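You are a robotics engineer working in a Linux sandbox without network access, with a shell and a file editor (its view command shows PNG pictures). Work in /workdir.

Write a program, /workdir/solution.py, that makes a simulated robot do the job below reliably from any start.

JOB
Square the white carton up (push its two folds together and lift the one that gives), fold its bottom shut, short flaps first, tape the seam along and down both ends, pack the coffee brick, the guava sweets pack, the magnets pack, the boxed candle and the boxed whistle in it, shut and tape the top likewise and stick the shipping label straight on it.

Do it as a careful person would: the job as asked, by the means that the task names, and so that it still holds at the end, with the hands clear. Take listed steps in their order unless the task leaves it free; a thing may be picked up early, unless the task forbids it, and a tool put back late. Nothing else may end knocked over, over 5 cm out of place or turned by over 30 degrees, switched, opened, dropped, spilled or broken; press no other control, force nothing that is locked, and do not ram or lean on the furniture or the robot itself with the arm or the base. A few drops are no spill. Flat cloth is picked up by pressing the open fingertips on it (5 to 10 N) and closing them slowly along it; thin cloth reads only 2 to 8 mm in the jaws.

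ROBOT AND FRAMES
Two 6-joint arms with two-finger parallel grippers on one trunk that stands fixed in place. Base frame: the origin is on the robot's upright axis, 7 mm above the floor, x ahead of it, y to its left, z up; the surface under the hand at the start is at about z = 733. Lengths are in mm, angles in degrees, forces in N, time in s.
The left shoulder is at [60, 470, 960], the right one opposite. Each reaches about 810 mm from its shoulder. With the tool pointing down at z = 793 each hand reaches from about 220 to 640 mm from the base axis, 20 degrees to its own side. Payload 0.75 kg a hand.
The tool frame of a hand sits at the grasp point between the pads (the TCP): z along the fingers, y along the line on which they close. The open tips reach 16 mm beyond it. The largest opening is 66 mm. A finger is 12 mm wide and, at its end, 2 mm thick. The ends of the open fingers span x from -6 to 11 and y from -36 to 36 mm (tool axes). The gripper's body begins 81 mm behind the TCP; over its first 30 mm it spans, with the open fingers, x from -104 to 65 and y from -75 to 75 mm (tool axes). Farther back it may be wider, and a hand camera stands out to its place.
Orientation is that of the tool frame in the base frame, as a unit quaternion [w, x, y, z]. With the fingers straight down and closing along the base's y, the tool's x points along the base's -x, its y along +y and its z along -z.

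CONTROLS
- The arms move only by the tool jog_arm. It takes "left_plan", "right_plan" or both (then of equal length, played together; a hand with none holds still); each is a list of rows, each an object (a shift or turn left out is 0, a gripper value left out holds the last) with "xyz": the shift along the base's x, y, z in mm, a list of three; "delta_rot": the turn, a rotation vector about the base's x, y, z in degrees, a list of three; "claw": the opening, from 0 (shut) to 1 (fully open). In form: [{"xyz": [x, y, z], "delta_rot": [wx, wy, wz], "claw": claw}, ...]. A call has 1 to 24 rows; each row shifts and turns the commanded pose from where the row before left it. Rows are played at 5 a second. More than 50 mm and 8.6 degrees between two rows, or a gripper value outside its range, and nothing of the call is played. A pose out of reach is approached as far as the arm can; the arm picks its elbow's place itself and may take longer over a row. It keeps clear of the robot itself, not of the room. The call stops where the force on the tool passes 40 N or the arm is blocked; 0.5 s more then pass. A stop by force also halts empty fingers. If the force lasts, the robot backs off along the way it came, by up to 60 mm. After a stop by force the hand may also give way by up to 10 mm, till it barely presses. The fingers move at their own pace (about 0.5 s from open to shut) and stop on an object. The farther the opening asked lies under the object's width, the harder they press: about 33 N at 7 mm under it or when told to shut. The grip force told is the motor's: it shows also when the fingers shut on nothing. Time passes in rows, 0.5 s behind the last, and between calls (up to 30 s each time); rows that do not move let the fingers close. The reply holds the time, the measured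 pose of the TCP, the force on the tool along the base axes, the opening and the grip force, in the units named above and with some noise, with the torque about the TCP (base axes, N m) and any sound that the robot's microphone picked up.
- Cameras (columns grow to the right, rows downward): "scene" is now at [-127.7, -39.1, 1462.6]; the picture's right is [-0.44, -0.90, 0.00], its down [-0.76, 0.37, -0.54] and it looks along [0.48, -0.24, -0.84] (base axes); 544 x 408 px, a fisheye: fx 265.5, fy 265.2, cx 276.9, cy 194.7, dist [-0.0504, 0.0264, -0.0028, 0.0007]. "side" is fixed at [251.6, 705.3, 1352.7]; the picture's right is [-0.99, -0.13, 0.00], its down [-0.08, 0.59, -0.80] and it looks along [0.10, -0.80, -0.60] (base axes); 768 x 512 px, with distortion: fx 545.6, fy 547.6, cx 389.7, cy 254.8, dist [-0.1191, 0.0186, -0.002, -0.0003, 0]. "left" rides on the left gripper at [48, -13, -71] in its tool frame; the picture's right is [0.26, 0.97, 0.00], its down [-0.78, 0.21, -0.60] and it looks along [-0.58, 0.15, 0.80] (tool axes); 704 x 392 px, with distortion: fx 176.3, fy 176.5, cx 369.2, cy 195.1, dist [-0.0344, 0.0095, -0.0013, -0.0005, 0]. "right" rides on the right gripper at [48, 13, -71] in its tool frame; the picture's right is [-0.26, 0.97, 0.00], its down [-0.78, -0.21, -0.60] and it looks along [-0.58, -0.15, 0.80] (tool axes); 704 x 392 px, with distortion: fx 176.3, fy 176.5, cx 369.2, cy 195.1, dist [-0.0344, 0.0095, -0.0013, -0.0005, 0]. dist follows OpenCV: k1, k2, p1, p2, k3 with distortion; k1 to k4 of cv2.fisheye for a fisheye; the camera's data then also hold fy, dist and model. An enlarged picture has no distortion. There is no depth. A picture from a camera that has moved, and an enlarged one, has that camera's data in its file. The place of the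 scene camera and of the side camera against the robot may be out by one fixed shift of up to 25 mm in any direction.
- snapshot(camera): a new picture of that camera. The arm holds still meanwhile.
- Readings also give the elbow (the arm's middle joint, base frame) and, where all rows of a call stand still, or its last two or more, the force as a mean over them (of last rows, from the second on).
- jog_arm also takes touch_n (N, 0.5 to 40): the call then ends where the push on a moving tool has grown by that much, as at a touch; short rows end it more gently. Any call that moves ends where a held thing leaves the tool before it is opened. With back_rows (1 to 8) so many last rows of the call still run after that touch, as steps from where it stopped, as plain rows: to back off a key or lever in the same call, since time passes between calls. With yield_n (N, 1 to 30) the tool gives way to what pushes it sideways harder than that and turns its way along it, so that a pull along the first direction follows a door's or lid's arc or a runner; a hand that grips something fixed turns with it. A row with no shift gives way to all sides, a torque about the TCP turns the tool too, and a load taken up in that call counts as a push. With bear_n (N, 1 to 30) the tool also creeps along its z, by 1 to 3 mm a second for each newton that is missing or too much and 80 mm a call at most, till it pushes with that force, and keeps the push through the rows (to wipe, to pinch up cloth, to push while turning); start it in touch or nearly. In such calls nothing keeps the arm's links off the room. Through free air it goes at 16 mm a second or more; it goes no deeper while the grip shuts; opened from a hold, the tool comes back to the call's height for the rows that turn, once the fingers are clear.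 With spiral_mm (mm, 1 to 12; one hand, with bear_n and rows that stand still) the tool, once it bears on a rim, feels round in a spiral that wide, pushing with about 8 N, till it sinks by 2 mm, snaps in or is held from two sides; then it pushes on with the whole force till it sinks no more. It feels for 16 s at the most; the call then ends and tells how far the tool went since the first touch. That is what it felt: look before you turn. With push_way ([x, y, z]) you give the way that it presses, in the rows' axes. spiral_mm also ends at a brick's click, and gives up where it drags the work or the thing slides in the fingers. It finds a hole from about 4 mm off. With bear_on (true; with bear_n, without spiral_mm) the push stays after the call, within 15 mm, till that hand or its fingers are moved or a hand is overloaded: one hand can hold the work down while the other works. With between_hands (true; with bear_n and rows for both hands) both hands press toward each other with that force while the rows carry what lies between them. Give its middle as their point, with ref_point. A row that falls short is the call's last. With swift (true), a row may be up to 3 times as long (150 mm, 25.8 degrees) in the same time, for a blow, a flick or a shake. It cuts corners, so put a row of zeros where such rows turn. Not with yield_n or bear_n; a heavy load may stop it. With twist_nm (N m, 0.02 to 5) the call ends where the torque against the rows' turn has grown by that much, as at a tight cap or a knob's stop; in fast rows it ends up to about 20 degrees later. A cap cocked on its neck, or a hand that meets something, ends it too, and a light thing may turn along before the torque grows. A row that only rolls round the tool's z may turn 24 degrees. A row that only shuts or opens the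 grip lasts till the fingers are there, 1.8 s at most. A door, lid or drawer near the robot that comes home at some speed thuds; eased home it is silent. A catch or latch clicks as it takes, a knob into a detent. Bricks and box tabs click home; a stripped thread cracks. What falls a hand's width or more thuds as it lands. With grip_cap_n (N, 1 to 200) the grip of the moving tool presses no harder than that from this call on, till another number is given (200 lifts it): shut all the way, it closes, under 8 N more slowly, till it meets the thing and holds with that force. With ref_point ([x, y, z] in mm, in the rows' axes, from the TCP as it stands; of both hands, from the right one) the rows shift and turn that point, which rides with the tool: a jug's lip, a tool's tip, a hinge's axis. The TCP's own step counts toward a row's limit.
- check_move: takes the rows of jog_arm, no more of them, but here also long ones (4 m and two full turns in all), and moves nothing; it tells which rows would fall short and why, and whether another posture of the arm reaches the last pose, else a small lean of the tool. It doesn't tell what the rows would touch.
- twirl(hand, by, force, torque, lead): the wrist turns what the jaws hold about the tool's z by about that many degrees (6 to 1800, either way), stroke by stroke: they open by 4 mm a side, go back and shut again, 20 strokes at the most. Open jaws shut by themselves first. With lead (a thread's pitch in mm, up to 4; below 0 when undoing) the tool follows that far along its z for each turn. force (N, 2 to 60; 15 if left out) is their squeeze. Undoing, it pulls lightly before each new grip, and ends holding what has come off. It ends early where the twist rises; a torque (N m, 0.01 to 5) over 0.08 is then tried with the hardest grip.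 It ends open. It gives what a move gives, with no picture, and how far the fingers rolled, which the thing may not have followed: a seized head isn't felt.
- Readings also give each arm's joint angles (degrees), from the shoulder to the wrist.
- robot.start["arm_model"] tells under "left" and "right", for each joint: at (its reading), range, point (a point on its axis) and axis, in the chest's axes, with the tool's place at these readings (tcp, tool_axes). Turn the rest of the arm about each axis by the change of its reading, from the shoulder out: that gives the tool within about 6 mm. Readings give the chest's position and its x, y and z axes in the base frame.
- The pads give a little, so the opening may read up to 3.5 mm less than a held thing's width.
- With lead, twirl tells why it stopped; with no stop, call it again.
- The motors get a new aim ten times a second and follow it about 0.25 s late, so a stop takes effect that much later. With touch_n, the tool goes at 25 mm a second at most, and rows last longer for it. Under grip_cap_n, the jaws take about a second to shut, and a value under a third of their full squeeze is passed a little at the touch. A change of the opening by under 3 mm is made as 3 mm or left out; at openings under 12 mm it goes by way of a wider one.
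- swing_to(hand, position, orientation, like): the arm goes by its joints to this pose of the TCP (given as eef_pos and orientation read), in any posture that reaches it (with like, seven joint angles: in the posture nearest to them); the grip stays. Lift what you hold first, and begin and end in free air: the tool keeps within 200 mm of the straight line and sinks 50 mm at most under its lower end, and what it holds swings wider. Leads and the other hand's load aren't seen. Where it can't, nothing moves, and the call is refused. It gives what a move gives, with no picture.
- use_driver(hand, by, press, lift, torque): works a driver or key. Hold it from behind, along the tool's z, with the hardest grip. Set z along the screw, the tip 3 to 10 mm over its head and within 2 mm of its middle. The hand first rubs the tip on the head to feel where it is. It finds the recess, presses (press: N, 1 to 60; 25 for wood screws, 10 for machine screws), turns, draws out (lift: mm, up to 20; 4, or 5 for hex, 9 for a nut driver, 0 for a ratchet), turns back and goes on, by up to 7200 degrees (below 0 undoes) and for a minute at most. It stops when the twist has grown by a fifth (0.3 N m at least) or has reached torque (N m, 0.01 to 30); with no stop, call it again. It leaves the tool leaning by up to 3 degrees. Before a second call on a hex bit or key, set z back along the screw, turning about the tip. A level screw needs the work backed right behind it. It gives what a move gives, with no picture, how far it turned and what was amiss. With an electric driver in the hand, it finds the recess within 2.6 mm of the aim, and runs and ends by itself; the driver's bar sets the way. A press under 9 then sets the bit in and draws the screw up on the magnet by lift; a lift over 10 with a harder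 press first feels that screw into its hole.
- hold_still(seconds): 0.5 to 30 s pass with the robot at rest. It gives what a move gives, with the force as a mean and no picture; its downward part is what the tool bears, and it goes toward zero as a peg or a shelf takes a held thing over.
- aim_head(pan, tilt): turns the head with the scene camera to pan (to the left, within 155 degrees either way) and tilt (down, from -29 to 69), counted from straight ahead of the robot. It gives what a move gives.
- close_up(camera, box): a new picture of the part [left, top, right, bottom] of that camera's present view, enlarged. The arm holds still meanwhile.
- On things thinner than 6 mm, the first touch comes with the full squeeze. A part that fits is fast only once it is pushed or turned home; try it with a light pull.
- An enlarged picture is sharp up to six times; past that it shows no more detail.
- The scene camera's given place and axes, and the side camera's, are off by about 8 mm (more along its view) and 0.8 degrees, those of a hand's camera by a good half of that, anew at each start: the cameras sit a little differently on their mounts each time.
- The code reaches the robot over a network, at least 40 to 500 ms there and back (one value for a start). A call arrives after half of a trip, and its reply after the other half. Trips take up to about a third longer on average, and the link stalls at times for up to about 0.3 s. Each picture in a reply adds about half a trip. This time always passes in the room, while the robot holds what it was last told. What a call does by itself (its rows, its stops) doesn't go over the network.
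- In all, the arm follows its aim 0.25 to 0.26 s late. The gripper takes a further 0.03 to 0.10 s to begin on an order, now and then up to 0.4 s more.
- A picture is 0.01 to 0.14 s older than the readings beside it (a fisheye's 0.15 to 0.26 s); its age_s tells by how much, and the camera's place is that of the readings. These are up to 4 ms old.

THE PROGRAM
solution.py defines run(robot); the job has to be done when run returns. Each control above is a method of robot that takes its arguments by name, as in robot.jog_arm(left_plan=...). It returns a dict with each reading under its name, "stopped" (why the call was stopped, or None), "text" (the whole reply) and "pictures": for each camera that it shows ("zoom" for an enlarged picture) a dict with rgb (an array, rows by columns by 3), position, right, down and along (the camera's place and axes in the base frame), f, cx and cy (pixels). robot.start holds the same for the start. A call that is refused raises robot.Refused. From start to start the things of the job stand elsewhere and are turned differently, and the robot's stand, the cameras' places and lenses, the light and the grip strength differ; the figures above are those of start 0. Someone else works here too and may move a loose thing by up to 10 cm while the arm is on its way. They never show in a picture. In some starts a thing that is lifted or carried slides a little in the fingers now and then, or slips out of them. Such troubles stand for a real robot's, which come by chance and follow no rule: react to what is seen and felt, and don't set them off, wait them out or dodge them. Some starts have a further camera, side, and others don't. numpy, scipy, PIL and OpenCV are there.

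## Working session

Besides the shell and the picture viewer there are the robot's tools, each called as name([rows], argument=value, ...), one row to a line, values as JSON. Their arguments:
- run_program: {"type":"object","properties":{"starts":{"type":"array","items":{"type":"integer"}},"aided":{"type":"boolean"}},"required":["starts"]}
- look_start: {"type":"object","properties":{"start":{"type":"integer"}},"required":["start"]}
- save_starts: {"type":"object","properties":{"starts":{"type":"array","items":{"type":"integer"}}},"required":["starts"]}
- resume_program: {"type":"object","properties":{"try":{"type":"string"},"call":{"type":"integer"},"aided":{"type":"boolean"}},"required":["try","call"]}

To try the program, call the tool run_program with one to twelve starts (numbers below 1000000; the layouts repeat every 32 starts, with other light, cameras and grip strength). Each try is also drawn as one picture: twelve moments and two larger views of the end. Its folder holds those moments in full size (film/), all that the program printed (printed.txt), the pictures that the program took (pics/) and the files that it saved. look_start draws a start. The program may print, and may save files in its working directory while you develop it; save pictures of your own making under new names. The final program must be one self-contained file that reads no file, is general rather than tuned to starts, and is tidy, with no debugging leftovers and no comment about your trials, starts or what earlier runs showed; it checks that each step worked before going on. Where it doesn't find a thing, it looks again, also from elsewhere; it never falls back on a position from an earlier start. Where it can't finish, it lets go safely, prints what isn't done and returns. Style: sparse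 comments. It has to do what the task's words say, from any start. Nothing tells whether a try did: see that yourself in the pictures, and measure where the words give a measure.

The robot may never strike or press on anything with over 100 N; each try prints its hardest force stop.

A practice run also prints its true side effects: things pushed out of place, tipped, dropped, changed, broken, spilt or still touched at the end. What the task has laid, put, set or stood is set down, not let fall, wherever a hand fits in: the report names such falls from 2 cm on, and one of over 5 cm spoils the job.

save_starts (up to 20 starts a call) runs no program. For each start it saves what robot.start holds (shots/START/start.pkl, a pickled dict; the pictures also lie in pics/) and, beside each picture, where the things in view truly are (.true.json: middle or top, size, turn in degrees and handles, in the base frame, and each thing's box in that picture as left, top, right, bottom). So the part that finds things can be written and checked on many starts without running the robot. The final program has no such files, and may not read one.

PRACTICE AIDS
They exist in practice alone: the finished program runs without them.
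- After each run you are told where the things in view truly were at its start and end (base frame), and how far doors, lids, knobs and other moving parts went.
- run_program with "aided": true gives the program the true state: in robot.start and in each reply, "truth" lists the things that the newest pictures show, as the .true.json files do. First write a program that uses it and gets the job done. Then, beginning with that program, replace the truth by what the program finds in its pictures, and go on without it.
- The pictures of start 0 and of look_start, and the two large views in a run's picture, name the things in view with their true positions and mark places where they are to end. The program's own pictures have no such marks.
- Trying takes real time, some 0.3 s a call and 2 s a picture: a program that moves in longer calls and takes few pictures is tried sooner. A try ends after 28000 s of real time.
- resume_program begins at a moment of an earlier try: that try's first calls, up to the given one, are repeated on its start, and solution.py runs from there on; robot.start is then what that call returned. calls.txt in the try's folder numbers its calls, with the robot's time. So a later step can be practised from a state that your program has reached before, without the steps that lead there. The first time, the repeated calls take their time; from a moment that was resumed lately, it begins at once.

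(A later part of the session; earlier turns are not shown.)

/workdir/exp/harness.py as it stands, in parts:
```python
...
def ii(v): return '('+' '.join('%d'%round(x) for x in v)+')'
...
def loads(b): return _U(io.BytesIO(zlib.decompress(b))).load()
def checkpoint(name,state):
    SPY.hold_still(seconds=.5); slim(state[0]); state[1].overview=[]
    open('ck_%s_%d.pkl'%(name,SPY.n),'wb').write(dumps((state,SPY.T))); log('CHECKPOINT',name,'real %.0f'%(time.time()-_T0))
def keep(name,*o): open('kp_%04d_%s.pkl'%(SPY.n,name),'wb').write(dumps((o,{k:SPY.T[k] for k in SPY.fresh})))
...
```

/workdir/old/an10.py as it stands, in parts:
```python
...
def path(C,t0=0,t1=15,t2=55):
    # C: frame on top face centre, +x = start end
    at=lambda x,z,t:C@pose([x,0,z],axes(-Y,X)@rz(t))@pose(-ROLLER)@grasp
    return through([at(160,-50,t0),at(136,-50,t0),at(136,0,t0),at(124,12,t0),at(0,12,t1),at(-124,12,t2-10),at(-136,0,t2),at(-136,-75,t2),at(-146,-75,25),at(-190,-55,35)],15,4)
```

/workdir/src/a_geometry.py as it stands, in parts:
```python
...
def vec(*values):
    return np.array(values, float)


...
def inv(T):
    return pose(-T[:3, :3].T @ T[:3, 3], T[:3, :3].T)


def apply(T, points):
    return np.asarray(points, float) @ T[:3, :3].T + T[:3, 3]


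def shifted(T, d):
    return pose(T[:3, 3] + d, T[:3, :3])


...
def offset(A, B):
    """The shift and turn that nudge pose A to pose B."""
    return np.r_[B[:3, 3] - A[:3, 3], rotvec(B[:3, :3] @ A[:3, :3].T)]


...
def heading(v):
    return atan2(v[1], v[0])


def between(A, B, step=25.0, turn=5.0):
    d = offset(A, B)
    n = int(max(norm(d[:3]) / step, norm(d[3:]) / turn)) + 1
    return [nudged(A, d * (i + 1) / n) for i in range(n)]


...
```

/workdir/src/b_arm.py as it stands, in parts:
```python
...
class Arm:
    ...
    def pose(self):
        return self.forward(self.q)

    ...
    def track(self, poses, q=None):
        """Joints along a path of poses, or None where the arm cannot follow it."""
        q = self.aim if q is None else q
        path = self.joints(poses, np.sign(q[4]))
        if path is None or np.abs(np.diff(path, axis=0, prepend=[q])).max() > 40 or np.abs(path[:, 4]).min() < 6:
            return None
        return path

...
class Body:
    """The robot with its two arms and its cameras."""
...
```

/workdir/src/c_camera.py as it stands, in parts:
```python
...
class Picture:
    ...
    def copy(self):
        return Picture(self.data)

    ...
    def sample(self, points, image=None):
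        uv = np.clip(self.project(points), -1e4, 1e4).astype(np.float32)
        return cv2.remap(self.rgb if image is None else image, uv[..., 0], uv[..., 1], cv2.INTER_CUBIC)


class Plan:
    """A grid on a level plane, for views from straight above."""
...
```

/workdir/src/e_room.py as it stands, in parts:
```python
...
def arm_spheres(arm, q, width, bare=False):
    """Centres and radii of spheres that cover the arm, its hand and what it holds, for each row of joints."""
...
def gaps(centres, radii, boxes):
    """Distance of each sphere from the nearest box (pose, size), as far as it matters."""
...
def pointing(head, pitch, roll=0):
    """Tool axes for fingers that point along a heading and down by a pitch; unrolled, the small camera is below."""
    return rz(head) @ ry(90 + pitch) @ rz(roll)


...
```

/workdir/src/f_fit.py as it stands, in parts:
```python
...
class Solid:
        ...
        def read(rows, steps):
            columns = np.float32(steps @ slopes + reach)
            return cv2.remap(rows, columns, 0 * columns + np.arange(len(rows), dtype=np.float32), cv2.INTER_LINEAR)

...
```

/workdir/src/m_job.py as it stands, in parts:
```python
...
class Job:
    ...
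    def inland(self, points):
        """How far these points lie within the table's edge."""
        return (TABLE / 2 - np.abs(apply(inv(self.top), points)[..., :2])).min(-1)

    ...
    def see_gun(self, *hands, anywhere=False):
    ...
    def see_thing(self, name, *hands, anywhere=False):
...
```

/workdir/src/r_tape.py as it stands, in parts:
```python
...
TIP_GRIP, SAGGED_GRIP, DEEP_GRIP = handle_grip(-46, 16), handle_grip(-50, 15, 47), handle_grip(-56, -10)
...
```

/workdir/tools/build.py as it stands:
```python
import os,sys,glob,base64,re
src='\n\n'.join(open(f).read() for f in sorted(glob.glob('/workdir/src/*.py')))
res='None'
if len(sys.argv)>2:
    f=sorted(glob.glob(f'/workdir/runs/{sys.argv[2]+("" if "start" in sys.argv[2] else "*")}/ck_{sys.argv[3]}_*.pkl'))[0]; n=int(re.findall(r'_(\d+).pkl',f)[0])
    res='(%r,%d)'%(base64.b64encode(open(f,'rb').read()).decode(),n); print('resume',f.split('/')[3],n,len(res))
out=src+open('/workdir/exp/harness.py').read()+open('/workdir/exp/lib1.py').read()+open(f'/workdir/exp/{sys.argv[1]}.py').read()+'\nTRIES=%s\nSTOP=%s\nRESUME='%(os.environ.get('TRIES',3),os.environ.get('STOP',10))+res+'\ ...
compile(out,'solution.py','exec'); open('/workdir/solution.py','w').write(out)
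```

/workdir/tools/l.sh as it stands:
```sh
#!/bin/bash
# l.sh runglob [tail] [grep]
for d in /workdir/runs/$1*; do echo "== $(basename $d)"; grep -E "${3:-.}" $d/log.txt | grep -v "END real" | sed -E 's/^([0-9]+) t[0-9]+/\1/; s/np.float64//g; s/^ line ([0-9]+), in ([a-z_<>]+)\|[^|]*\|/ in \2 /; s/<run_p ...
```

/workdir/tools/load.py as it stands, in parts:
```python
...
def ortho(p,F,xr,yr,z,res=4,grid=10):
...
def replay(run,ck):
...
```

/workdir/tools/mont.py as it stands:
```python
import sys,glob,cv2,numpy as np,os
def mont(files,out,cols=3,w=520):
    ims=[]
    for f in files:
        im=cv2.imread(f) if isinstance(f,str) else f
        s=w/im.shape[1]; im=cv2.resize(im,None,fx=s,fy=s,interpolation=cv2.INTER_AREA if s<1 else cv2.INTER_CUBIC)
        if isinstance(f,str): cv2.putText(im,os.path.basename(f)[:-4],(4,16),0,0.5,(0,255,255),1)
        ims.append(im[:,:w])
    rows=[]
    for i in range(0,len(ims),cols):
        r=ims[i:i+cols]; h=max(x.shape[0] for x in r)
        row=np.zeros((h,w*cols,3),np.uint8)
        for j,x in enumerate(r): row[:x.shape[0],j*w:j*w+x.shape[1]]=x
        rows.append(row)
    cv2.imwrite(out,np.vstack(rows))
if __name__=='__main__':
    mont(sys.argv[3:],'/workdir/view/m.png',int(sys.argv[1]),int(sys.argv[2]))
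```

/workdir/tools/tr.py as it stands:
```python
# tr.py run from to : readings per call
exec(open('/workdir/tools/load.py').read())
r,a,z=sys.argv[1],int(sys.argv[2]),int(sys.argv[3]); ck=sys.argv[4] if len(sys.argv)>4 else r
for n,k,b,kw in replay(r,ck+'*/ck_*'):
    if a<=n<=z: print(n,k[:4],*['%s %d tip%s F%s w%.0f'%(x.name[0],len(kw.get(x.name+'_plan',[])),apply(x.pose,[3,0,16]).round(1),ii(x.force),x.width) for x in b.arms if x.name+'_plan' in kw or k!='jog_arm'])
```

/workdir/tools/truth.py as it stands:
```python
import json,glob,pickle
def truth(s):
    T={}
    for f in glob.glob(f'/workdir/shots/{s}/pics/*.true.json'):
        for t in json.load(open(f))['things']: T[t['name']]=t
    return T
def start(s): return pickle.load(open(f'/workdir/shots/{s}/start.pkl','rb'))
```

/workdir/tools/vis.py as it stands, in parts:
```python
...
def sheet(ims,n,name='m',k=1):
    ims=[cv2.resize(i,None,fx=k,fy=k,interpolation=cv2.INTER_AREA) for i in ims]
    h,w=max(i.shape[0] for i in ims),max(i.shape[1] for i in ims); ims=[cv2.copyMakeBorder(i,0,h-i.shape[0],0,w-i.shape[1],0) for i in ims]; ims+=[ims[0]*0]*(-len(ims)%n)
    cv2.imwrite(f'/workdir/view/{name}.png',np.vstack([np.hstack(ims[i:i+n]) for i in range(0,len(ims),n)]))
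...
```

View /workdir/view/m.png

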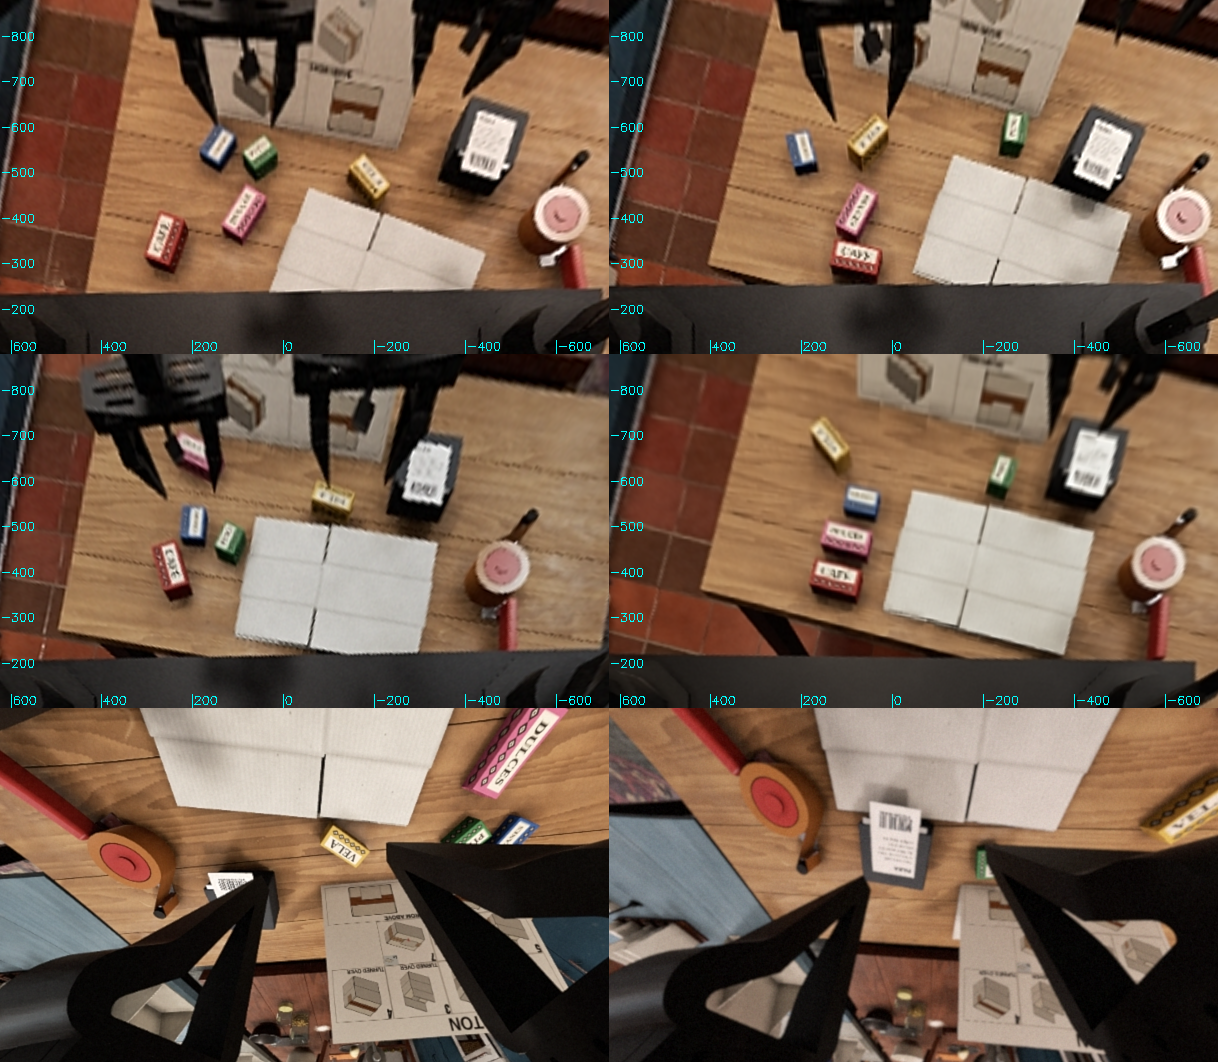

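```bash
cd /workdir && python3 tools/build.py full; python3 - <<'EOF'
import sys; sys.path.insert(0,'/workdir/tools')
from truth import *
for s in (0,2,4,12): print(truth(s).get('leaflet'))
print(sum('leaflet' in truth(s) for s in range(32)))
EOF
(STOP=1 python3 tools/dryall.py 12 23 28 -v > /tmp/dry.txt 2>&1 &)
```

```text
None
None
{'name': 'leaflet', 'centre': [807.0, 215.0, 881.0], 'size': [420.0, 193.0, 265.0], 'yaw': -87.0, 'tilt': 0, 'foot_top_z': [749.0, 1014.0], 'box': [148, 206, 362, 384]}
None
1
```

run_program(starts=[4,3,29,20], aided=true)

```text
start 4: the program ran to its end; ended at 398 s after 194 calls; force stops 0; side effects: order gun is still touched; picture: runs/087_start4/film.png
truly, at the start (base frame, mm): white carton middle [412.0, 122.0, 751.0], turned -87.0 degrees; coffee brick middle [292.0, 342.0, 767.0], turned -87.0 degrees; white carton inside top [368.0, 120.0, 837.0], turned -87.0 degrees; guava sweets pack middle [397.0, 394.0, 764.0], turned 153.0 degrees; magnets pack middle [502.0, 347.0, 761.0], turned 97.0 degrees; boxed candle middle [602.0, 362.0, 768.0], turned 78.0 degrees; boxed whistle middle [617.0, 106.0, 766.0], turned 170.0 degrees; shipping label middle [637.0, -93.0, 824.0], turned -87.0 degrees; white carton left wall middle [411.0, 157.0, 757.0], turned to 2.0 degrees (shut 90.0, open 0.0); white carton left top flap middle [501.0, 161.0, 757.0], turned to 0.0 degrees (shut 90.0, open 0.0); white carton left bottom flap middle [321.0, 153.0, 757.0], turned to 0.0 degrees (shut 90.0, open 0.0); white carton front top flap middle [506.0, 126.0, 751.0], turned to 0.0 degrees (shut 90.0, open 0.0); white carton front bottom flap middle [319.0, 118.0, 751.0], turned to 0.0 degrees (shut 90.0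, open 0.0); red tape gun middle [471.0, -307.0, 778.0], turned 13.0 degrees; leaflet middle [807.0, 215.0, 881.0], turned -87.0 degrees
truly, at the end (base frame, mm): white carton middle [254.0, -134.0, 885.0], turned -67.0 degrees; coffee brick middle [292.0, 342.0, 767.0], turned -87.0 degrees; white carton inside top [334.0, -100.0, 930.0], turned -67.0 degrees; guava sweets pack middle [397.0, 394.0, 764.0], turned 153.0 degrees; magnets pack middle [502.0, 347.0, 761.0], turned 97.0 degrees; boxed candle middle [602.0, 362.0, 768.0], turned 78.0 degrees; boxed whistle middle [617.0, 106.0, 766.0], turned 170.0 degrees; shipping label middle [637.0, -93.0, 824.0], turned -87.0 degrees; red tape gun middle [307.0, 158.0, 1064.0], turned -65.0 degrees; white carton left bottom flap middle [302.0, -31.0, 933.0], turned to 88.8 degrees (shut 90.0, open 0.0); white carton left wall middle [287.0, 9.0, 885.0], turned to 87.7 degrees (shut 90.0, open 0.0); white carton back bottom flap middle [387.0, -84.0, 965.0], turned to 47.0 degrees (shut 90.0, open 0.0); white carton right wall middle [383.0, -215.0, 885.0], turned to 87.7 degrees (shut 90.0, open 0.0); white carton front bottom flap middle [282.0, -122.0, 966.0], turned to 45.8 degrees (shut 90.0, open 0.0); white carton right bottom flap middle [368.0, -174.0, 933.0], turned to 88.8 degrees (shut 90.0, open 0.0); white carton back wall middle [416.0, -71.0, 885.0], turned to 92.3 degrees (shut 90.0, open 0.0)
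truly, parts that move: white carton left wall turns from 90 (shut) to 0 (open) degrees: 2 at the start, 2 to 93.7 on the way, 87.7 at the end; white carton left top flap turns from 90 (shut) to 0 (open) degrees: 0 at the start, 0 to 0 on the way, 0 at the end; white carton left bottom flap turns from 90 (shut) to 0 (open) degrees: 0 at the start, 0 to 94 on the way, 88.8 at the end; white carton front top flap turns from 90 (shut) to 0 (open) degrees: 0 at the start, 0 to 1.1 on the way, 0.9 at the end; white carton front bottom flap turns from 90 (shut) to 0 (open) degrees: 0 at the start, -2.7 to 89.1 on the way, 45.8 at the end; white carton right wall turns from 90 (shut) to 0 (open) degrees: 2 at the start, 2 to 93.7 on the way, 87.7 at the end; white carton right bottom flap turns from 90 (shut) to 0 (open) degrees: -0 at the start, -0 to 125 on the way, 88.8 at the end; white carton back wall turns from 90 (shut) to 0 (open) degrees: 178 at the start, 86.3 to 178 on the way, 92.3 at the end
Failed('the tape gun is not to be seen')

start 3: the program ran to its end; ended at 240 s after 140 calls; force stops 0; side effects: none; picture: runs/087_start3/film.png
truly, at the start (base frame, mm): white carton middle [364.0, 42.0, 751.0], turned -63.0 degrees; coffee brick middle [315.0, 312.0, 768.0], turned -90.0 degrees; white carton inside top [324.0, 22.0, 838.0], turned -63.0 degrees; guava sweets pack middle [433.0, 300.0, 765.0], turned 37.0 degrees; magnets pack middle [547.0, 84.0, 762.0], turned -13.0 degrees; boxed candle middle [627.0, 319.0, 769.0], turned -36.0 degrees; boxed whistle middle [657.0, 166.0, 767.0], turned 179.0 degrees; shipping label middle [671.0, -209.0, 825.0], turned -81.0 degrees; white carton back bottom flap middle [356.0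, -152.0, 761.0], turned to 0.0 degrees (shut 90.0, open 0.0); white carton front bottom flap middle [280.0, 0.0, 751.0], turned to 0.0 degrees (shut 90.0, open 0.0); white carton left bottom flap middle [268.0, 33.0, 758.0], turned to 0.0 degrees (shut 90.0, open 0.0); white carton right bottom flap middle [376.0, -182.0, 754.0], turned to -0.0 degrees (shut 90.0, open 0.0); white carton back wall middle [440.0, -110.0, 761.0], turned to 178.0 degrees (shut 90.0, open 0.0); white carton left top flap middle [428.0, 114.0, 758.0], turned to 0.0 degrees (shut 90.0, open 0.0); white carton left wall middle [348.0, 73.0, 758.0], turned to 2.0 degrees (shut 90.0, open 0.0); white carton right wall middle [456.0, -141.0, 754.0], turned to 2.0 degrees (shut 90.0, open 0.0)
truly, at the end (base frame, mm): white carton middle [396.0, 90.0, 751.0], turned -88.0 degrees; coffee brick middle [315.0, 312.0, 768.0], turned -90.0 degrees; white carton inside top [351.0, 89.0, 838.0], turned -88.0 degrees; guava sweets pack middle [433.0, 300.0, 765.0], turned 37.0 degrees; magnets pack middle [333.0, 439.0, 762.0], turned 174.0 degrees; boxed candle middle [627.0, 319.0, 769.0], turned -36.0 degrees; boxed whistle middle [657.0, 166.0, 767.0], turned 179.0 degrees; shipping label middle [671.0, -209.0, 825.0], turned -81.0 degrees; white carton back wall middle [401.0, -80.0, 761.0], turned to 178.0 degrees (shut 90.0, open 0.0); white carton right wall middle [402.0, -115.0, 754.0], turned to 2.0 degrees (shut 90.0, open 0.0); white carton back top flap middle [494.0, -77.0, 761.0], turned to 0.0 degrees (shut 90.0, open 0.0); white carton back bottom flap middle [307.0, -82.0, 761.0], turned to 0.0 degrees (shut 90.0, open 0.0); white carton left wall middle [395.0, 125.0, 758.0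], turned to 2.0 degrees (shut 90.0, open 0.0); white carton front top flap middle [489.0, 93.0, 751.0], turned to 0.0 degrees (shut 90.0, open 0.0); white carton front bottom flap middle [302.0, 88.0, 751.0], turned to 0.0 degrees (shut 90.0, open 0.0); white carton right top flap middle [492.0, -112.0, 754.0], turned to -0.0 degrees (shut 90.0, open 0.0)
truly, parts that move: white carton back bottom flap turns from 90 (shut) to 0 (open) degrees: 0 at the start, 0 to 0 on the way, 0 at the end; white carton front bottom flap turns from 90 (shut) to 0 (open) degrees: 0 at the start, 0 to 0 on the way, 0 at the end; white carton left bottom flap turns from 90 (shut) to 0 (open) degrees: 0 at the start, 0 to 0 on the way, 0 at the end; white carton right bottom flap turns from 90 (shut) to 0 (open) degrees: -0 at the start, -0 to -0 on the way, -0 at the end; white carton back wall turns from 90 (shut) to 0 (open) degrees: 178 at the start, 178 to 178 on the way, 178 at the end; white carton left top flap turns from 90 (shut) to 0 (open) degrees: 0 at the start, 0 to 0 on the way, 0 at the end; white carton left wall turns from 90 (shut) to 0 (open) degrees: 2 at the start, 2 to 2 on the way, 2 at the end; white carton right wall turns from 90 (shut) to 0 (open) degrees: 2 at the start, 2 to 2 on the way, 2 at the end
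Failed('the carton does not come to its place')

start 29: the program ran to its end; ended at 79 s after 53 calls; force stops 0; side effects: none; picture: runs/087_start29/film.png
truly, at the start (base frame, mm): white carton middle [438.0, 77.0, 751.0], turned -111.0 degrees; coffee brick middle [246.0, 283.0, 767.0], turned -76.0 degrees; white carton inside top [397.0, 93.0, 838.0], turned -111.0 degrees; guava sweets pack middle [327.0, 433.0, 764.0], turned 104.0 degrees; magnets pack middle [354.0, 306.0, 761.0], turned 115.0 degrees; boxed candle middle [458.0, 441.0, 768.0], turned -100.0 degrees; boxed whistle middle [653.0, 172.0, 766.0], turned -25.0 degrees; shipping label middle [633.0, -91.0, 824.0], turned -85.0 degrees; white carton back wall middle [376.0, -82.0, 761.0], turned to 178.0 degrees (shut 90.0, open 0.0); white carton back bottom flap middle [289.0, -47.0, 761.0], turned to 0.0 degrees (shut 90.0, open 0.0); white carton right bottom flap middle [280.0, -82.0, 754.0], turned to -0.0 degrees (shut 90.0, open 0.0); white carton front bottom flap middle [351.0, 111.0, 751.0], turned to 0.0 degrees (shut 90.0, open 0.0); white carton back top flap middle [464.0, -116.0, 761.0], turned to 0.0 degrees (shut 90.0, open 0.0); white carton left bottom flap middle [367.0, 142.0, 758.0], turned to 0.0 degrees (shut 90.0, open 0.0); white carton left wall middle [451.0, 109.0, 758.0], turned to 2.0 degrees (shut 90.0, open 0.0); white carton front top flap middle [526.0, 42.0, 751.0], turned to 0.0 degrees (shut 90.0, open 0.0)
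truly, at the end (base frame, mm): white carton middle [438.0, 77.0, 751.0], turned -111.0 degrees; coffee brick middle [246.0, 283.0, 767.0], turned -76.0 degrees; white carton inside top [397.0, 93.0, 838.0], turned -111.0 degrees; guava sweets pack middle [327.0, 433.0, 764.0], turned 104.0 degrees; magnets pack middle [354.0, 306.0, 761.0], turned 115.0 degrees; boxed candle middle [458.0, 441.0, 768.0], turned -100.0 degrees; boxed whistle middle [653.0, 172.0, 766.0], turned -25.0 degrees; shipping label middle [633.0, -91.0, 824.0], turned -85.0 degrees; red tape gun middle [518.0, -336.0, 778.0], turned 38.0 degrees
truly, parts that move: white carton back wall turns from 90 (shut) to 0 (open) degrees: 178 at the start, 178 to 178 on the way, 178 at the end; white carton back bottom flap turns from 90 (shut) to 0 (open) degrees: 0 at the start, 0 to 0 on the way, 0 at the end; white carton right bottom flap turns from 90 (shut) to 0 (open) degrees: -0 at the start, -0 to -0 on the way, -0 at the end; white carton front bottom flap turns from 90 (shut) to 0 (open) degrees: 0 at the start, 0 to 0 on the way, 0 at the end; white carton back top flap turns from 90 (shut) to 0 (open) degrees: 0 at the start, 0 to 0 on the way, 0 at the end; white carton left bottom flap turns from 90 (shut) to 0 (open) degrees: 0 at the start, 0 to 0 on the way, 0 at the end; white carton left wall turns from 90 (shut) to 0 (open) degrees: 2 at the start, 2 to 2 on the way, 2 at the end; white carton front top flap turns from 90 (shut) to 0 (open) degrees: 0 at the start, 0 to 0 on the way, 0 at the end
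Failed('the coffee brick is not to be seen')

start 20: the program ran to its end; ended at 104 s after 60 calls; force stops 0; side effects: none; picture: runs/087_start20/film.png
truly, at the start (base frame, mm): white carton middle [378.0, 31.0, 738.0], turned -87.0 degrees; coffee brick middle [221.0, 313.0, 754.0], turned -93.0 degrees; white carton inside top [333.0, 28.0, 824.0], turned -87.0 degrees; guava sweets pack middle [391.0, 402.0, 751.0], turned 105.0 degrees; magnets pack middle [347.0, 297.0, 748.0], turned -7.0 degrees; boxed candle middle [566.0, 318.0, 755.0], turned -45.0 degrees; boxed whistle middle [580.0, 218.0, 753.0], turned -71.0 degrees; shipping label middle [600.0, -158.0, 811.0], turned -68.0 degrees; white carton left bottom flap middle [286.0, 61.0, 745.0], turned to 0.0 degrees (shut 90.0, open 0.0); white carton front bottom flap middle [284.0, 26.0, 738.0], turned to 0.0 degrees (shut 90.0, open 0.0); white carton left wall middle [376.0, 66.0, 745.0], turned to 2.0 degrees (shut 90.0, open 0.0); white carton back bottom flap middle [293.0, -144.0, 748.0], turned to 0.0 degrees (shut 90.0, open 0.0); white carton back wall middle [387.0, -139.0, 748.0], turned to 178.0 degrees (shut 90.0, open 0.0); white carton left top flap middle [466.0, 71.0, 745.0], turned to 0.0 degrees (shut 90.0, open 0.0); white carton front top flap middle [472.0, 36.0, 738.0], turned to 0.0 degrees (shut 90.0, open 0.0); white carton back top flap middle [481.0, -134.0, 748.0], turned to 0.0 degrees (shut 90.0, open 0.0)
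truly, at the end (base frame, mm): coffee brick middle [221.0, 313.0, 754.0], turned -93.0 degrees; white carton inside top [333.0, 28.0, 824.0], turned -87.0 degrees; guava sweets pack middle [391.0, 402.0, 751.0], turned 105.0 degrees; magnets pack middle [347.0, 297.0, 748.0], turned -7.0 degrees; boxed candle middle [566.0, 318.0, 755.0], turned -45.0 degrees; boxed whistle middle [580.0, 218.0, 753.0], turned -71.0 degrees; shipping label middle [600.0, -158.0, 811.0], turned -68.0 degrees; white carton left bottom flap middle [286.0, 61.0, 745.0], turned to 0.0 degrees (shut 90.0, open 0.0); white carton left wall middle [376.0, 66.0, 745.0], turned to 2.0 degrees (shut 90.0, open 0.0); white carton front bottom flap middle [284.0, 26.0, 738.0], turned to 0.0 degrees (shut 90.0, open 0.0); white carton left top flap middle [466.0, 71.0, 745.0], turned to 0.0 degrees (shut 90.0, open 0.0); white carton front top flap middle [472.0, 36.0, 738.0], turned to 0.0 degrees (shut 90.0, open 0.0); red tape gun middle [495.0, -353.0, 765.0], turned -6.0 degrees
truly, parts that move: white carton left bottom flap turns from 90 (shut) to 0 (open) degrees: 0 at the start, 0 to 0 on the way, 0 at the end; white carton front bottom flap turns from 90 (shut) to 0 (open) degrees: 0 at the start, 0 to 0 on the way, 0 at the end; white carton left wall turns from 90 (shut) to 0 (open) degrees: 2 at the start, 2 to 2 on the way, 2 at the end; white carton back bottom flap turns from 90 (shut) to 0 (open) degrees: 0 at the start, 0 to 0 on the way, 0 at the end; white carton back wall turns from 90 (shut) to 0 (open) degrees: 178 at the start, 178 to 178 on the way, 178 at the end; white carton left top flap turns from 90 (shut) to 0 (open) degrees: 0 at the start, 0 to 0 on the way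, 0 at the end; white carton front top flap turns from 90 (shut) to 0 (open) degrees: 0 at the start, 0 to 0 on the way, 0 at the end; white carton back top flap turns from 90 (shut) to 0 (open) degrees: 0 at the start, 0 to 0 on the way, 0 at the end
Failed('a move was stopped: out of reach')
```

```bash
cd /workdir && W=200 tools/l.sh 087 14 "TROUBLE|GAVE|CHECK|platform|touch|FAILED" | sed 's/CHECKPOINT//; s/ real [0-9]*//'; cat /tmp/dry.txt | cut -c1-150
```

```text
== 087_start20
35 platform -3
35 see_platform FAILED
52  survey
56 TROUBLE a move was stopped: out of reach make_room:2009>move_aside:1989>pick:1929>line:369
58 TROUBLE a move was stopped: out of reach recover:2151>let_go:2145
60 TROUBLE a move was stopped: out of reach recover:2151>let_go:2145
60 GAVE UP Failed('a move was stopped: out of reach') main:2344>attempt:2163>recover:2151>let_go:2145
== 087_start29
35 platform -4
35 see_platform FAILED
53 see_thing 0/39! 0/21! 22/51! 38/84! 0/89! 0/82! FAILED
53 GAVE UP Failed('the coffee brick is not to be seen') main:2341>survey:1321>look_round:1331>see_thing:1271
== 087_start3
35 platform -8
35 see_platform FAILED
45  survey
66  room
75 see_carton 26/98! FAILED
75 TROUBLE the carton is not to be seen open_carton:2112>bring:1589>see_carton:1239
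98 see_carton 21/84! FAILED
98 TROUBLE the carton is not to be seen open_carton:2112>bring:1589>see_carton:1239
140 TROUBLE the carton does not come to its place open_carton:2112>bring:1591
140 GAVE UP Failed('the carton does not come to its place') main:2344>attempt:2164>open_carton:2112>bring:1591
== 087_start4
34 platform -1
34 see_platform FAILED
44  survey
45  room
60 touch 5.13 2.00
90  square
110  stand
142  fold1
173 TROUBLE the right hand did not get the tape gun back tape_seam:2123>deepen_grip:1761
186 see_gun FAILED
186 TROUBLE the tape gun is not to be seen tape_seam:2122>pick_gun:1723>see_gun:1248
194 see_gun FAILED
194 TROUBLE the tape gun is not to be seen tape_seam:2122>pick_gun:1723>see_gun:1248
194 GAVE UP Failed('the tape gun is not to be seen') main:2344>attempt:2164>tape_seam:2122>pick_gun:1723>see_gun:1248
12: 28c room+2 room 19s ['coffee brick', 'boxed candle']
{'squaring': (378, 20, 74), 'work': (315, -110, 112.28571428571429), 'packing': (335, 15.0, 97)}
1 t0 plan aside guava swe left (180, -15, 0, 0, 0) (370 64) (610 240)
15 t0 plan aside magnets p left (180, 0, 0, 0, 0) (504 181) (330 320)
28 t0 plan left ['coffee brick', 'boxed candle']
23: 15c room+1 ['guava sweets pack']
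{'squaring': (366, -100, 78), 'work': (335, -130, 109.42857142857143), 'packing': (335, 15.0, 97)}
1 t0 plan aside boxed whi left (0, 0, 0, 0, 0) (467 124) (330 420)
15 t0 plan left ['guava sweets pack']
28: 40c room+3 room 17s ['boxed candle', 'boxed whistle']
{'squaring': (378, -200, 74), 'work': (385, -140, 108.0), 'packing': (395, 51.0, 97)}
1 t0 plan aside coffee br left (0, -15, 0, 0, 0) (367 105) (610 240)
14 t0 plan aside guava swe left (0, 0, 0, 0, 0) (454 84) (410 300)
27 t0 plan aside magnets p left (0, -15, 0, 0, 8) (539 53) (530 280)
40 t0 plan left ['boxed candle', 'boxed whistle']
```

```bash
cd /workdir && W=330 tools/l.sh 087_start20 10 | head -6; W=90 tools/l.sh 087_start3 60 "slide|see_carton"| head -20;  tools/l.sh 087_start4 99 "held_gun"; python3 tools/tr.py 087_start4 166 173; python3 tools/tr.py 087_start3 69 74; python3 tools/mont.py 4 380 runs/087_start29/o_0053_[0-5].jpg runs/087_start4/o_01[56]?_0.jpg
```

```text
== 087_start20
52 CHECKPOINT survey real 99
52 plan aside coffee br left (0, 30, 0, 0, 15) (224 313) (290 440)
55 see_thing 55/58 coffee br (-0 -0 0; 0.3) (55 36)
56 TEXT ["left hand out of reach, approached as far as the arm can: row 2 (row 2: the arm would meet the robot's body; short by 8.0 mm and 0.0 degrees)"]
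56 TROUBLE a move was stopped: out of reach make_room:2009>move_aside:1989>pick:1929>line:369
== 087_start3
37 see_carton 109/129 at (396 -32 116) err (-6 1 0 0) skew 88 (0 0 0 0) W2? B[0? 0? 0? 0?]
66 plan slide right (0, 315, -10) 13.76
69 see_carton 99/121 at (396 -32 116) err (-1 3 1 0) skew 88 (0 0 0 0) W2 B[0? 0? 0 0] T[0
75 see_carton 26/98! FAILED
75 TROUBLE the carton is not to be seen open_carton:2112>bring:1589>see_carton:1239
84 see_carton 14/110! 103/116 at (406 6 104) err (4 2 0 -1) skew 89 (0 0 0 0) W2? B[0? 0? 
91 plan slide left (0, 180, -10) 13.67
93 see_carton 99/110 at (406 6 104) err (2 -3 0 0) skew 89 (0 0 0 0) W2 B[0? 0? 0 0] T[0? 
98 see_carton 21/84! FAILED
98 TROUBLE the carton is not to be seen open_carton:2112>bring:1589>see_carton:1239
107 see_carton 22/116! 103/115 at (397 15 103) err (3 2 1 -1) skew 88 (0 0 0 0) W2? B[0? 0
114 plan slide left (0, 180, -10) 13.71
116 see_carton 96/109 at (397 15 103) err (2 -4 1 0) skew 88 (0 0 0 0) W2 B[0? 0? 0 0] T[0
124 see_carton 89/101 at (388 1 97) err (1 -4 1 0) skew 88 (0 0 0 0) W2 B[0? 0? 0 0] T[0? 
124 plan slide left (0, 180, -10) 14.80
126 see_carton 93/106 at (388 1 97) err (1 -4 1 0) skew 88 (0 0 0 0) W2 B[0? 0 0 0] T[0? 0
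133 see_carton 86/99 at (395 -8 93) err (1 -4 1 0) skew 88 (0 0 0 0) W2 B[0? 0? 0 0] T[0 0
133 plan slide left (0, 180, -10) 14.85
135 see_carton 99/119 at (395 -8 93) err (1 -5 1 0) skew 88 (0 0 0 0) W2 B[0? 0 0 0] T[0? 
== 087_start4
159 see_held_gun 105/126 roller err (1 0 0) slid (-5 4 -2 6 1 -1) 20.90
167 see_held_gun 108/121 roller err (1 1 -1) slid (-1 1 1 1 0 0) 21.70
166 jog_ l 4 tip[ 296.1  151.  1180. ] F(5 -4 -4) w22 r 4 tip[ 298.7  177.4 1096.8] F(1 3 3) w55
168 jog_ r 6 tip[ 291.5  199.9 1111.9] F(-4 -14 -3) w55
169 jog_ r 2 tip[ 290.4  202.  1113.4] F(-3 -14 -3) w55
170 jog_ r 2 tip[ 289.5  202.5 1113.9] F(0 -13 -1) w55
171 jog_ r 2 tip[ 288.   203.2 1114.7] F(0 -14 -3) w56
172 jog_ r 2 tip[ 287.6  203.5 1115. ] F(1 -13 -1) w56
173 jog_ r 3 tip[ 285.2  204.6 1115.3] F(2 -8 1) w22
70 jog_ r 7 tip[395.5 -31.8 763.1] F(-2 -2 6) w66
71 jog_ r 3 tip[395.6 -31.7 762.7] F(3 2 19) w66
72 jog_ r 23 tip[395.7  -6.7 762.8] F(-7 -13 20) w65
73 jog_ r 2 tip[394.3   0.4 762.7] F(-5 -11 18) w65
74 jog_ r 4 tip[393.4  -0.1 801. ] F(3 5 -4) w66
```

View /workdir/view/m.png

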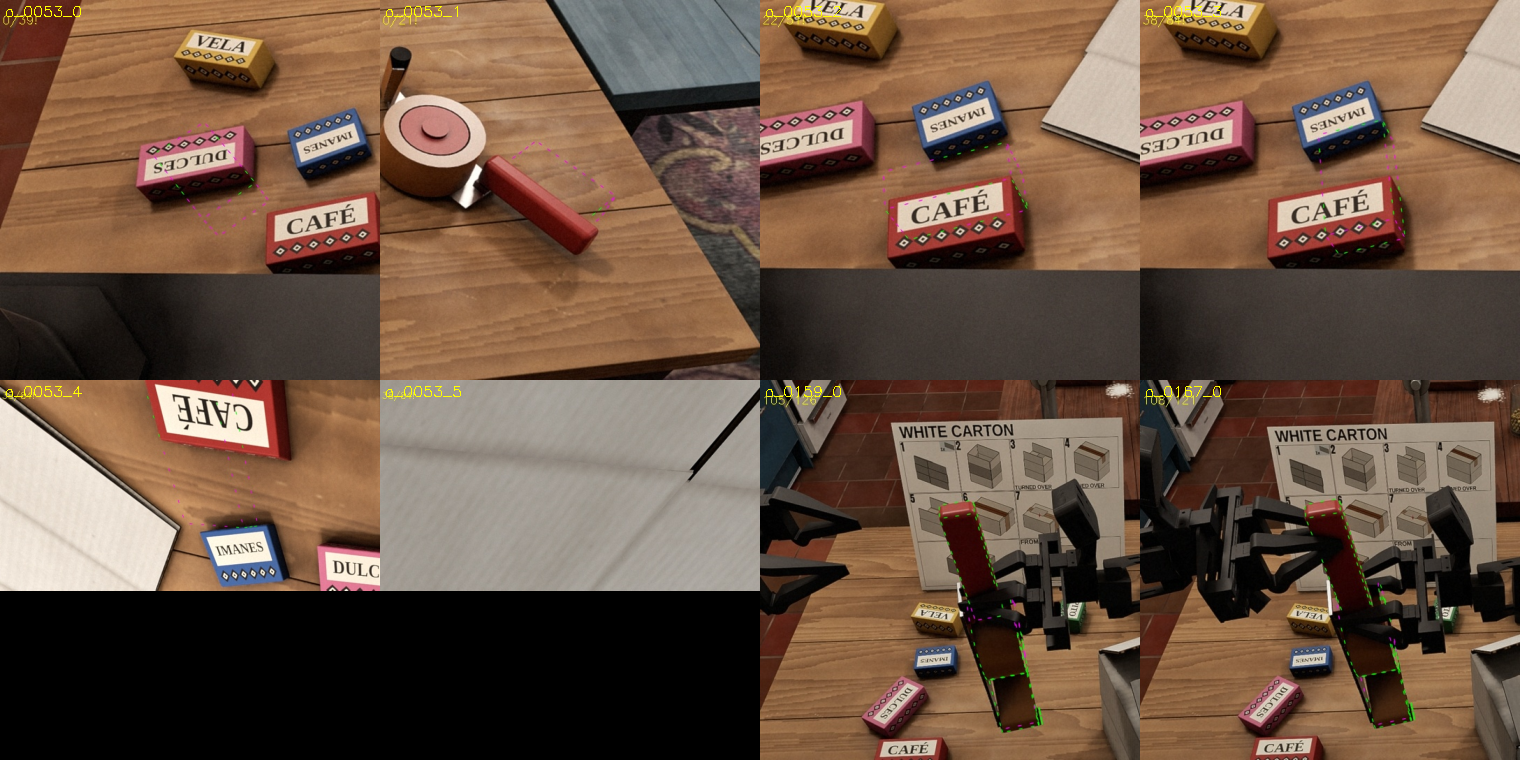

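```bash
cd /workdir && cat > /tmp/c.py <<'EOF'
exec(open('/workdir/tools/vis.py').read())
class S: n=t=0
SPY=S(); ims=[]
for r in('087_start29','087_start20'):
    f=sorted(glob.glob(f'/workdir/runs/{r}/kp_*see_gun.pkl'))[0]; (before,looks),T=loads(open(f,'rb').read())
    f=sorted(glob.glob(f'/workdir/runs/{r}/kp_*see_thing.pkl'))[0]; job=loads(loads(open(f,'rb').read())[0][0])[0]
    ims.append(ortho(looks[-1][1],job.gun,(-100,20),(-50,50),2,res=3.5)); print(ii(job.top[:3,3]),heading(job.top[:3,0]))
for s in(29,):
    f=sorted(glob.glob(f'/workdir/runs/087_start{s}/kp_*see_thing.pkl'))[0]; job=loads(loads(open(f,'rb').read())[0][0])[0]
    p=Picture(start(s)['pictures']['scene']); pl=Plan(job.table,(0,-1000),(1100,800),3.2); v=p.sample(pl.points)[...,::-1].copy(); v[np.abs(job.inland(pl.points))<2]=255; ims.append(v[::-1,::-1].copy())
sheet(ims,3)
EOF
python3 /tmp/c.py
```

```text
(616 56 746) 7.0
(560 8 734) 4.0
```

View /workdir/view/m.png

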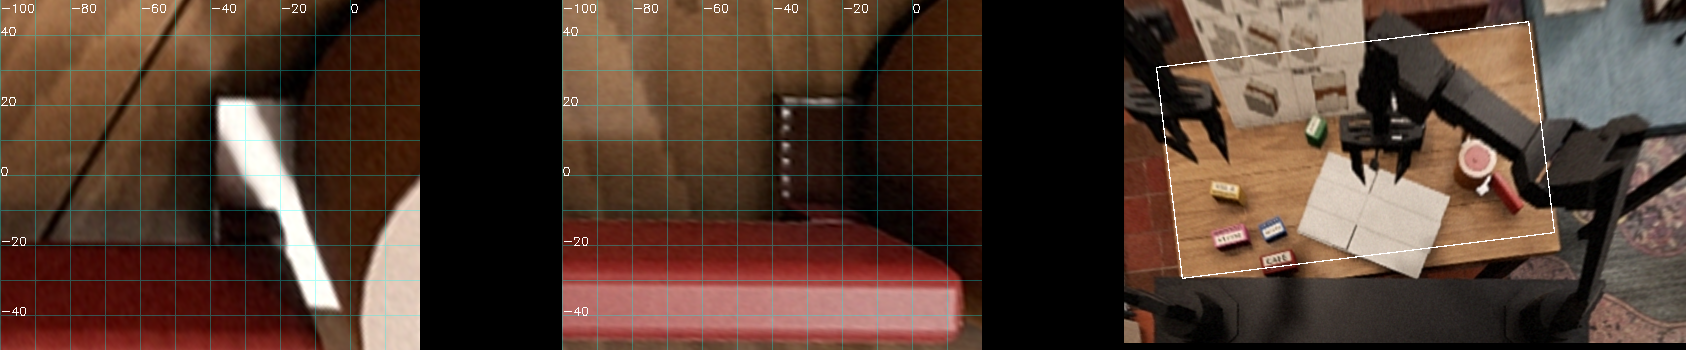

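```bash
cd /workdir && cat > /tmp/c.py <<'EOF'
exec(open('/workdir/tools/load.py').read())
for run,a,z in(('086_start4',156,172),('087_start4',159,176)):
  for n,k,b,kw in replay(run,run+'*/ck_*'):
    if a<=n<=z:
        g=SPY.T['red tape gun']; K=inv(b.right.pose); print(n,'c',ii(apply(K,g['centre'])),'h',ii(apply(K,g['handles'][0])),'Ltip',ii(apply(K@b.left.pose,[3,0,16])),'F',ii(b.left.force),ii(b.right.force),b.right.width)
print(apply(inv(DEEP_GRIP),[[0,0,29],[-93,-17,29],[-120,-17,36]]))
EOF
python3 /tmp/c.py
```

```text
157 c (56 -15 -1) h (-38 2 -15) Ltip (-64 1 -28) F (-2 5 -2) (2 5 -6) 20.5
158 c (56 -15 -1) h (-38 2 -15) Ltip (-64 2 -30) F (1 1 -2) (3 5 -6) 20.5
159 c (56 -15 -1) h (-38 2 -15) Ltip (-66 5 -30) F (5 -2 0) (2 4 -6) 20.5
160 c (56 -15 -1) h (-38 2 -15) Ltip (-67 7 -28) F (5 -3 2) (2 5 -7) 20.5
161 c (56 -15 -1) h (-38 2 -15) Ltip (-68 8 -27) F (3 -4 2) (2 5 -6) 20.5
162 c (56 -16 -1) h (-37 3 -15) Ltip (-68 1 -28) F (8 -4 1) (3 9 -6) 20.5
163 c (46 -11 -4) h (-47 9 -9) Ltip (-79 9 -20) F (4 -2 -6) (0 2 2) 54.7
165 c (56 -9 0) h (-36 8 -18) Ltip (-67 6 -33) F (-1 2 -4) (-3 -14 -2) 54.7
166 c (57 -10 1) h (-34 6 -19) Ltip (-65 3 -35) F (-1 3 -3) (-1 -14 -1) 54.7
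167 c (57 -10 2) h (-33 5 -21) Ltip (-64 2 -37) F (-2 3 -5) (-1 -14 -1) 55.1
168 c (58 -11 3) h (-33 3 -21) Ltip (-64 0 -38) F (-2 3 -4) (3 -8 0) 55.1
169 c (60 -31 -12) h (-31 -15 -32) Ltip (-62 -17 -47) F (1 0 -6) (1 0 2) 54.7
170 c (61 -12 -16) h (-33 3 -30) Ltip (-64 0 -45) F (-4 -2 -6) (4 -3 2) 17.5
171 c (60 -12 -16) h (-33 3 -30) Ltip (-49 -14 -51) F (1 0 3) (5 8 -4) 17.1
172 c (60 -12 -16) h (-33 3 -30) Ltip (-60 -17 28) F (6 -3 1) (4 10 -3) 17.1
160 c (55 -15 -7) h (-38 2 -6) Ltip (-59 -4 -15) F (-3 4 0) (5 9 -5) 20.9
161 c (55 -15 -7) h (-38 2 -6) Ltip (-60 -3 -17) F (0 0 -1) (5 9 -4) 20.9
162 c (55 -15 -7) h (-38 2 -6) Ltip (-63 -2 -16) F (4 -3 -1) (5 9 -5) 20.9
163 c (55 -15 -7) h (-38 2 -6) Ltip (-67 1 -15) F (4 -1 0) (6 9 -5) 20.9
164 c (55 -15 -7) h (-38 2 -6) Ltip (-67 2 -15) F (5 -2 0) (5 8 -5) 20.9
165 c (55 -15 -7) h (-38 2 -7) Ltip (-67 0 -15) F (6 -2 0) (4 9 -6) 20.9
166 c (40 -13 -4) h (-53 7 -2) Ltip (-80 6 -10) F (5 -4 -4) (1 3 3) 54.7
168 c (51 -12 3) h (-41 6 -18) Ltip (-67 5 -34) F (1 1 -3) (-4 -14 -3) 54.7
169 c (51 -12 4) h (-40 5 -19) Ltip (-66 5 -35) F (1 2 -4) (-3 -14 -3) 55.1
170 c (50 -12 4) h (-39 5 -20) Ltip (-66 4 -36) F (0 2 -3) (0 -13 -1) 55.1
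171 c (51 -12 4) h (-39 4 -21) Ltip (-65 2 -37) F (0 1 -2) (0 -14 -3) 55.5
172 c (52 -11 5) h (-39 3 -21) Ltip (-65 2 -37) F (0 3 -4) (1 -13 -1) 55.5
173 c (51 -13 5) h (-39 2 -21) Ltip (-65 1 -39) F (0 0 -3) (2 -8 1) 22.0
174 c (51 -13 5) h (-39 2 -21) Ltip (-65 1 -39) F (-1 1 -4) (2 -8 0) 22.0
175 c (51 -18 6) h (-38 -2 -22) Ltip (-64 -3 -40) F (0 3 -4) (-2 -15 -2) 34.2
176 c (49 -19 15) h (-45 -5 18) Ltip (-74 -5 9) F (0 -5 -3) (9 10 -1) 34.6
[[ 59.5 -17.  -32.4]
 [-33.5   0.  -32.4]
 [-60.5   0.  -39.4]]
```

```bash
cd /workdir && cat > exp/probe.py <<'EOF'
def main(robot,st):
    b=Body(robot); rg=np.random.default_rng(1); out=[]; a=b.left
    while len(out)<120:
        R=pointing(rg.uniform(-150,60),rg.uniform(10,90),rg.uniform(-180,180)); d=[-X,-Z][len(out)%2]; T=pose([rg.uniform(200,330) if len(out)%2 else 450,rg.uniform(0,300),1000 if len(out)%2 else rg.uniform(750,830)],R)
        P=[shifted(T,d*k*3) for k in range(100)]; J=a.track(between(a.read_pose,T)+P)
        if J is None: continue
        g=gaps(*arm_spheres(a,J[-100:],66),[(pose([-70,0,783]),vec(500,1400,100))]).min(1)
        if g[0]<50 or g.min()>-10: continue
        k=np.argmax(g<42); P=[a.read_pose,T]+P[k:k+22]
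        rows=[dict(xyz=offset(A,B)[:3].tolist(),delta_rot=offset(A,B)[3:].tolist()) for A,B in zip(P,P[1:])]
        out.append((P[1:],robot._r.check_move(left_plan=rows)['text']))
    pickle.dump(out,open('probe.pkl','wb'))
EOF
python3 tools/build.py probe
```

```text
(no output)
```

run_program(starts=[20], aided=true)

```text
start 20: the program ran to its end; ended at 18 s after 120 calls; force stops 0; side effects: none; picture: runs/088_start20/film.png
truly, at the start (base frame, mm): white carton middle [378.0, 31.0, 738.0], turned -87.0 degrees; coffee brick middle [221.0, 313.0, 754.0], turned -93.0 degrees; white carton inside top [333.0, 28.0, 824.0], turned -87.0 degrees; guava sweets pack middle [391.0, 402.0, 751.0], turned 105.0 degrees; magnets pack middle [347.0, 297.0, 748.0], turned -7.0 degrees; boxed candle middle [566.0, 318.0, 755.0], turned -45.0 degrees; boxed whistle middle [580.0, 218.0, 753.0], turned -71.0 degrees; shipping label middle [600.0, -158.0, 811.0], turned -68.0 degrees; white carton left bottom flap middle [286.0, 61.0, 745.0], turned to 0.0 degrees (shut 90.0, open 0.0); white carton front bottom flap middle [284.0, 26.0, 738.0], turned to 0.0 degrees (shut 90.0, open 0.0); white carton left wall middle [376.0, 66.0, 745.0], turned to 2.0 degrees (shut 90.0, open 0.0); white carton back bottom flap middle [293.0, -144.0, 748.0], turned to 0.0 degrees (shut 90.0, open 0.0); white carton back wall middle [387.0, -139.0, 748.0], turned to 178.0 degrees (shut 90.0, open 0.0); white carton left top flap middle [466.0, 71.0, 745.0], turned to 0.0 degrees (shut 90.0, open 0.0); white carton front top flap middle [472.0, 36.0, 738.0], turned to 0.0 degrees (shut 90.0, open 0.0); white carton back top flap middle [481.0, -134.0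, 748.0], turned to 0.0 degrees (shut 90.0, open 0.0)
truly, at the end (base frame, mm): white carton middle [378.0, 31.0, 738.0], turned -87.0 degrees; coffee brick middle [221.0, 313.0, 754.0], turned -93.0 degrees; white carton inside top [333.0, 28.0, 824.0], turned -87.0 degrees; guava sweets pack middle [391.0, 402.0, 751.0], turned 105.0 degrees; magnets pack middle [347.0, 297.0, 748.0], turned -7.0 degrees; boxed candle middle [566.0, 318.0, 755.0], turned -45.0 degrees; boxed whistle middle [580.0, 218.0, 753.0], turned -71.0 degrees; shipping label middle [600.0, -158.0, 811.0], turned -68.0 degrees; white carton left bottom flap middle [286.0, 61.0, 745.0], turned to 0.0 degrees (shut 90.0, open 0.0); white carton front bottom flap middle [284.0, 26.0, 738.0], turned to 0.0 degrees (shut 90.0, open 0.0); white carton left wall middle [376.0, 66.0, 745.0], turned to 2.0 degrees (shut 90.0, open 0.0); white carton back bottom flap middle [293.0, -144.0, 748.0], turned to 0.0 degrees (shut 90.0, open 0.0); white carton back wall middle [387.0, -139.0, 748.0], turned to 178.0 degrees (shut 90.0, open 0.0); white carton left top flap middle [466.0, 71.0, 745.0], turned to 0.0 degrees (shut 90.0, open 0.0); white carton front top flap middle [472.0, 36.0, 738.0], turned to 0.0 degrees (shut 90.0, open 0.0); white carton back top flap middle [481.0, -134.0, 748.0], turned to 0.0 degrees (shut 90.0, open 0.0)
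truly, parts that move: white carton left bottom flap turns from 90 (shut) to 0 (open) degrees: 0 at the start, 0 to 0 on the way, 0 at the end; white carton front bottom flap turns from 90 (shut) to 0 (open) degrees: 0 at the start, 0 to 0 on the way, 0 at the end; white carton left wall turns from 90 (shut) to 0 (open) degrees: 2 at the start, 2 to 2 on the way, 2 at the end; white carton back bottom flap turns from 90 (shut) to 0 (open) degrees: 0 at the start, 0 to 0 on the way, 0 at the end; white carton back wall turns from 90 (shut) to 0 (open) degrees: 178 at the start, 178 to 178 on the way, 178 at the end; white carton left top flap turns from 90 (shut) to 0 (open) degrees: 0 at the start, 0 to 0 on the way, 0 at the end; white carton front top flap turns from 90 (shut) to 0 (open) degrees: 0 at the start, 0 to 0 on the way, 0 at the end; white carton back top flap turns from 90 (shut) to 0 (open) degrees: 0 at the start, 0 to 0 on the way, 0 at the end
```

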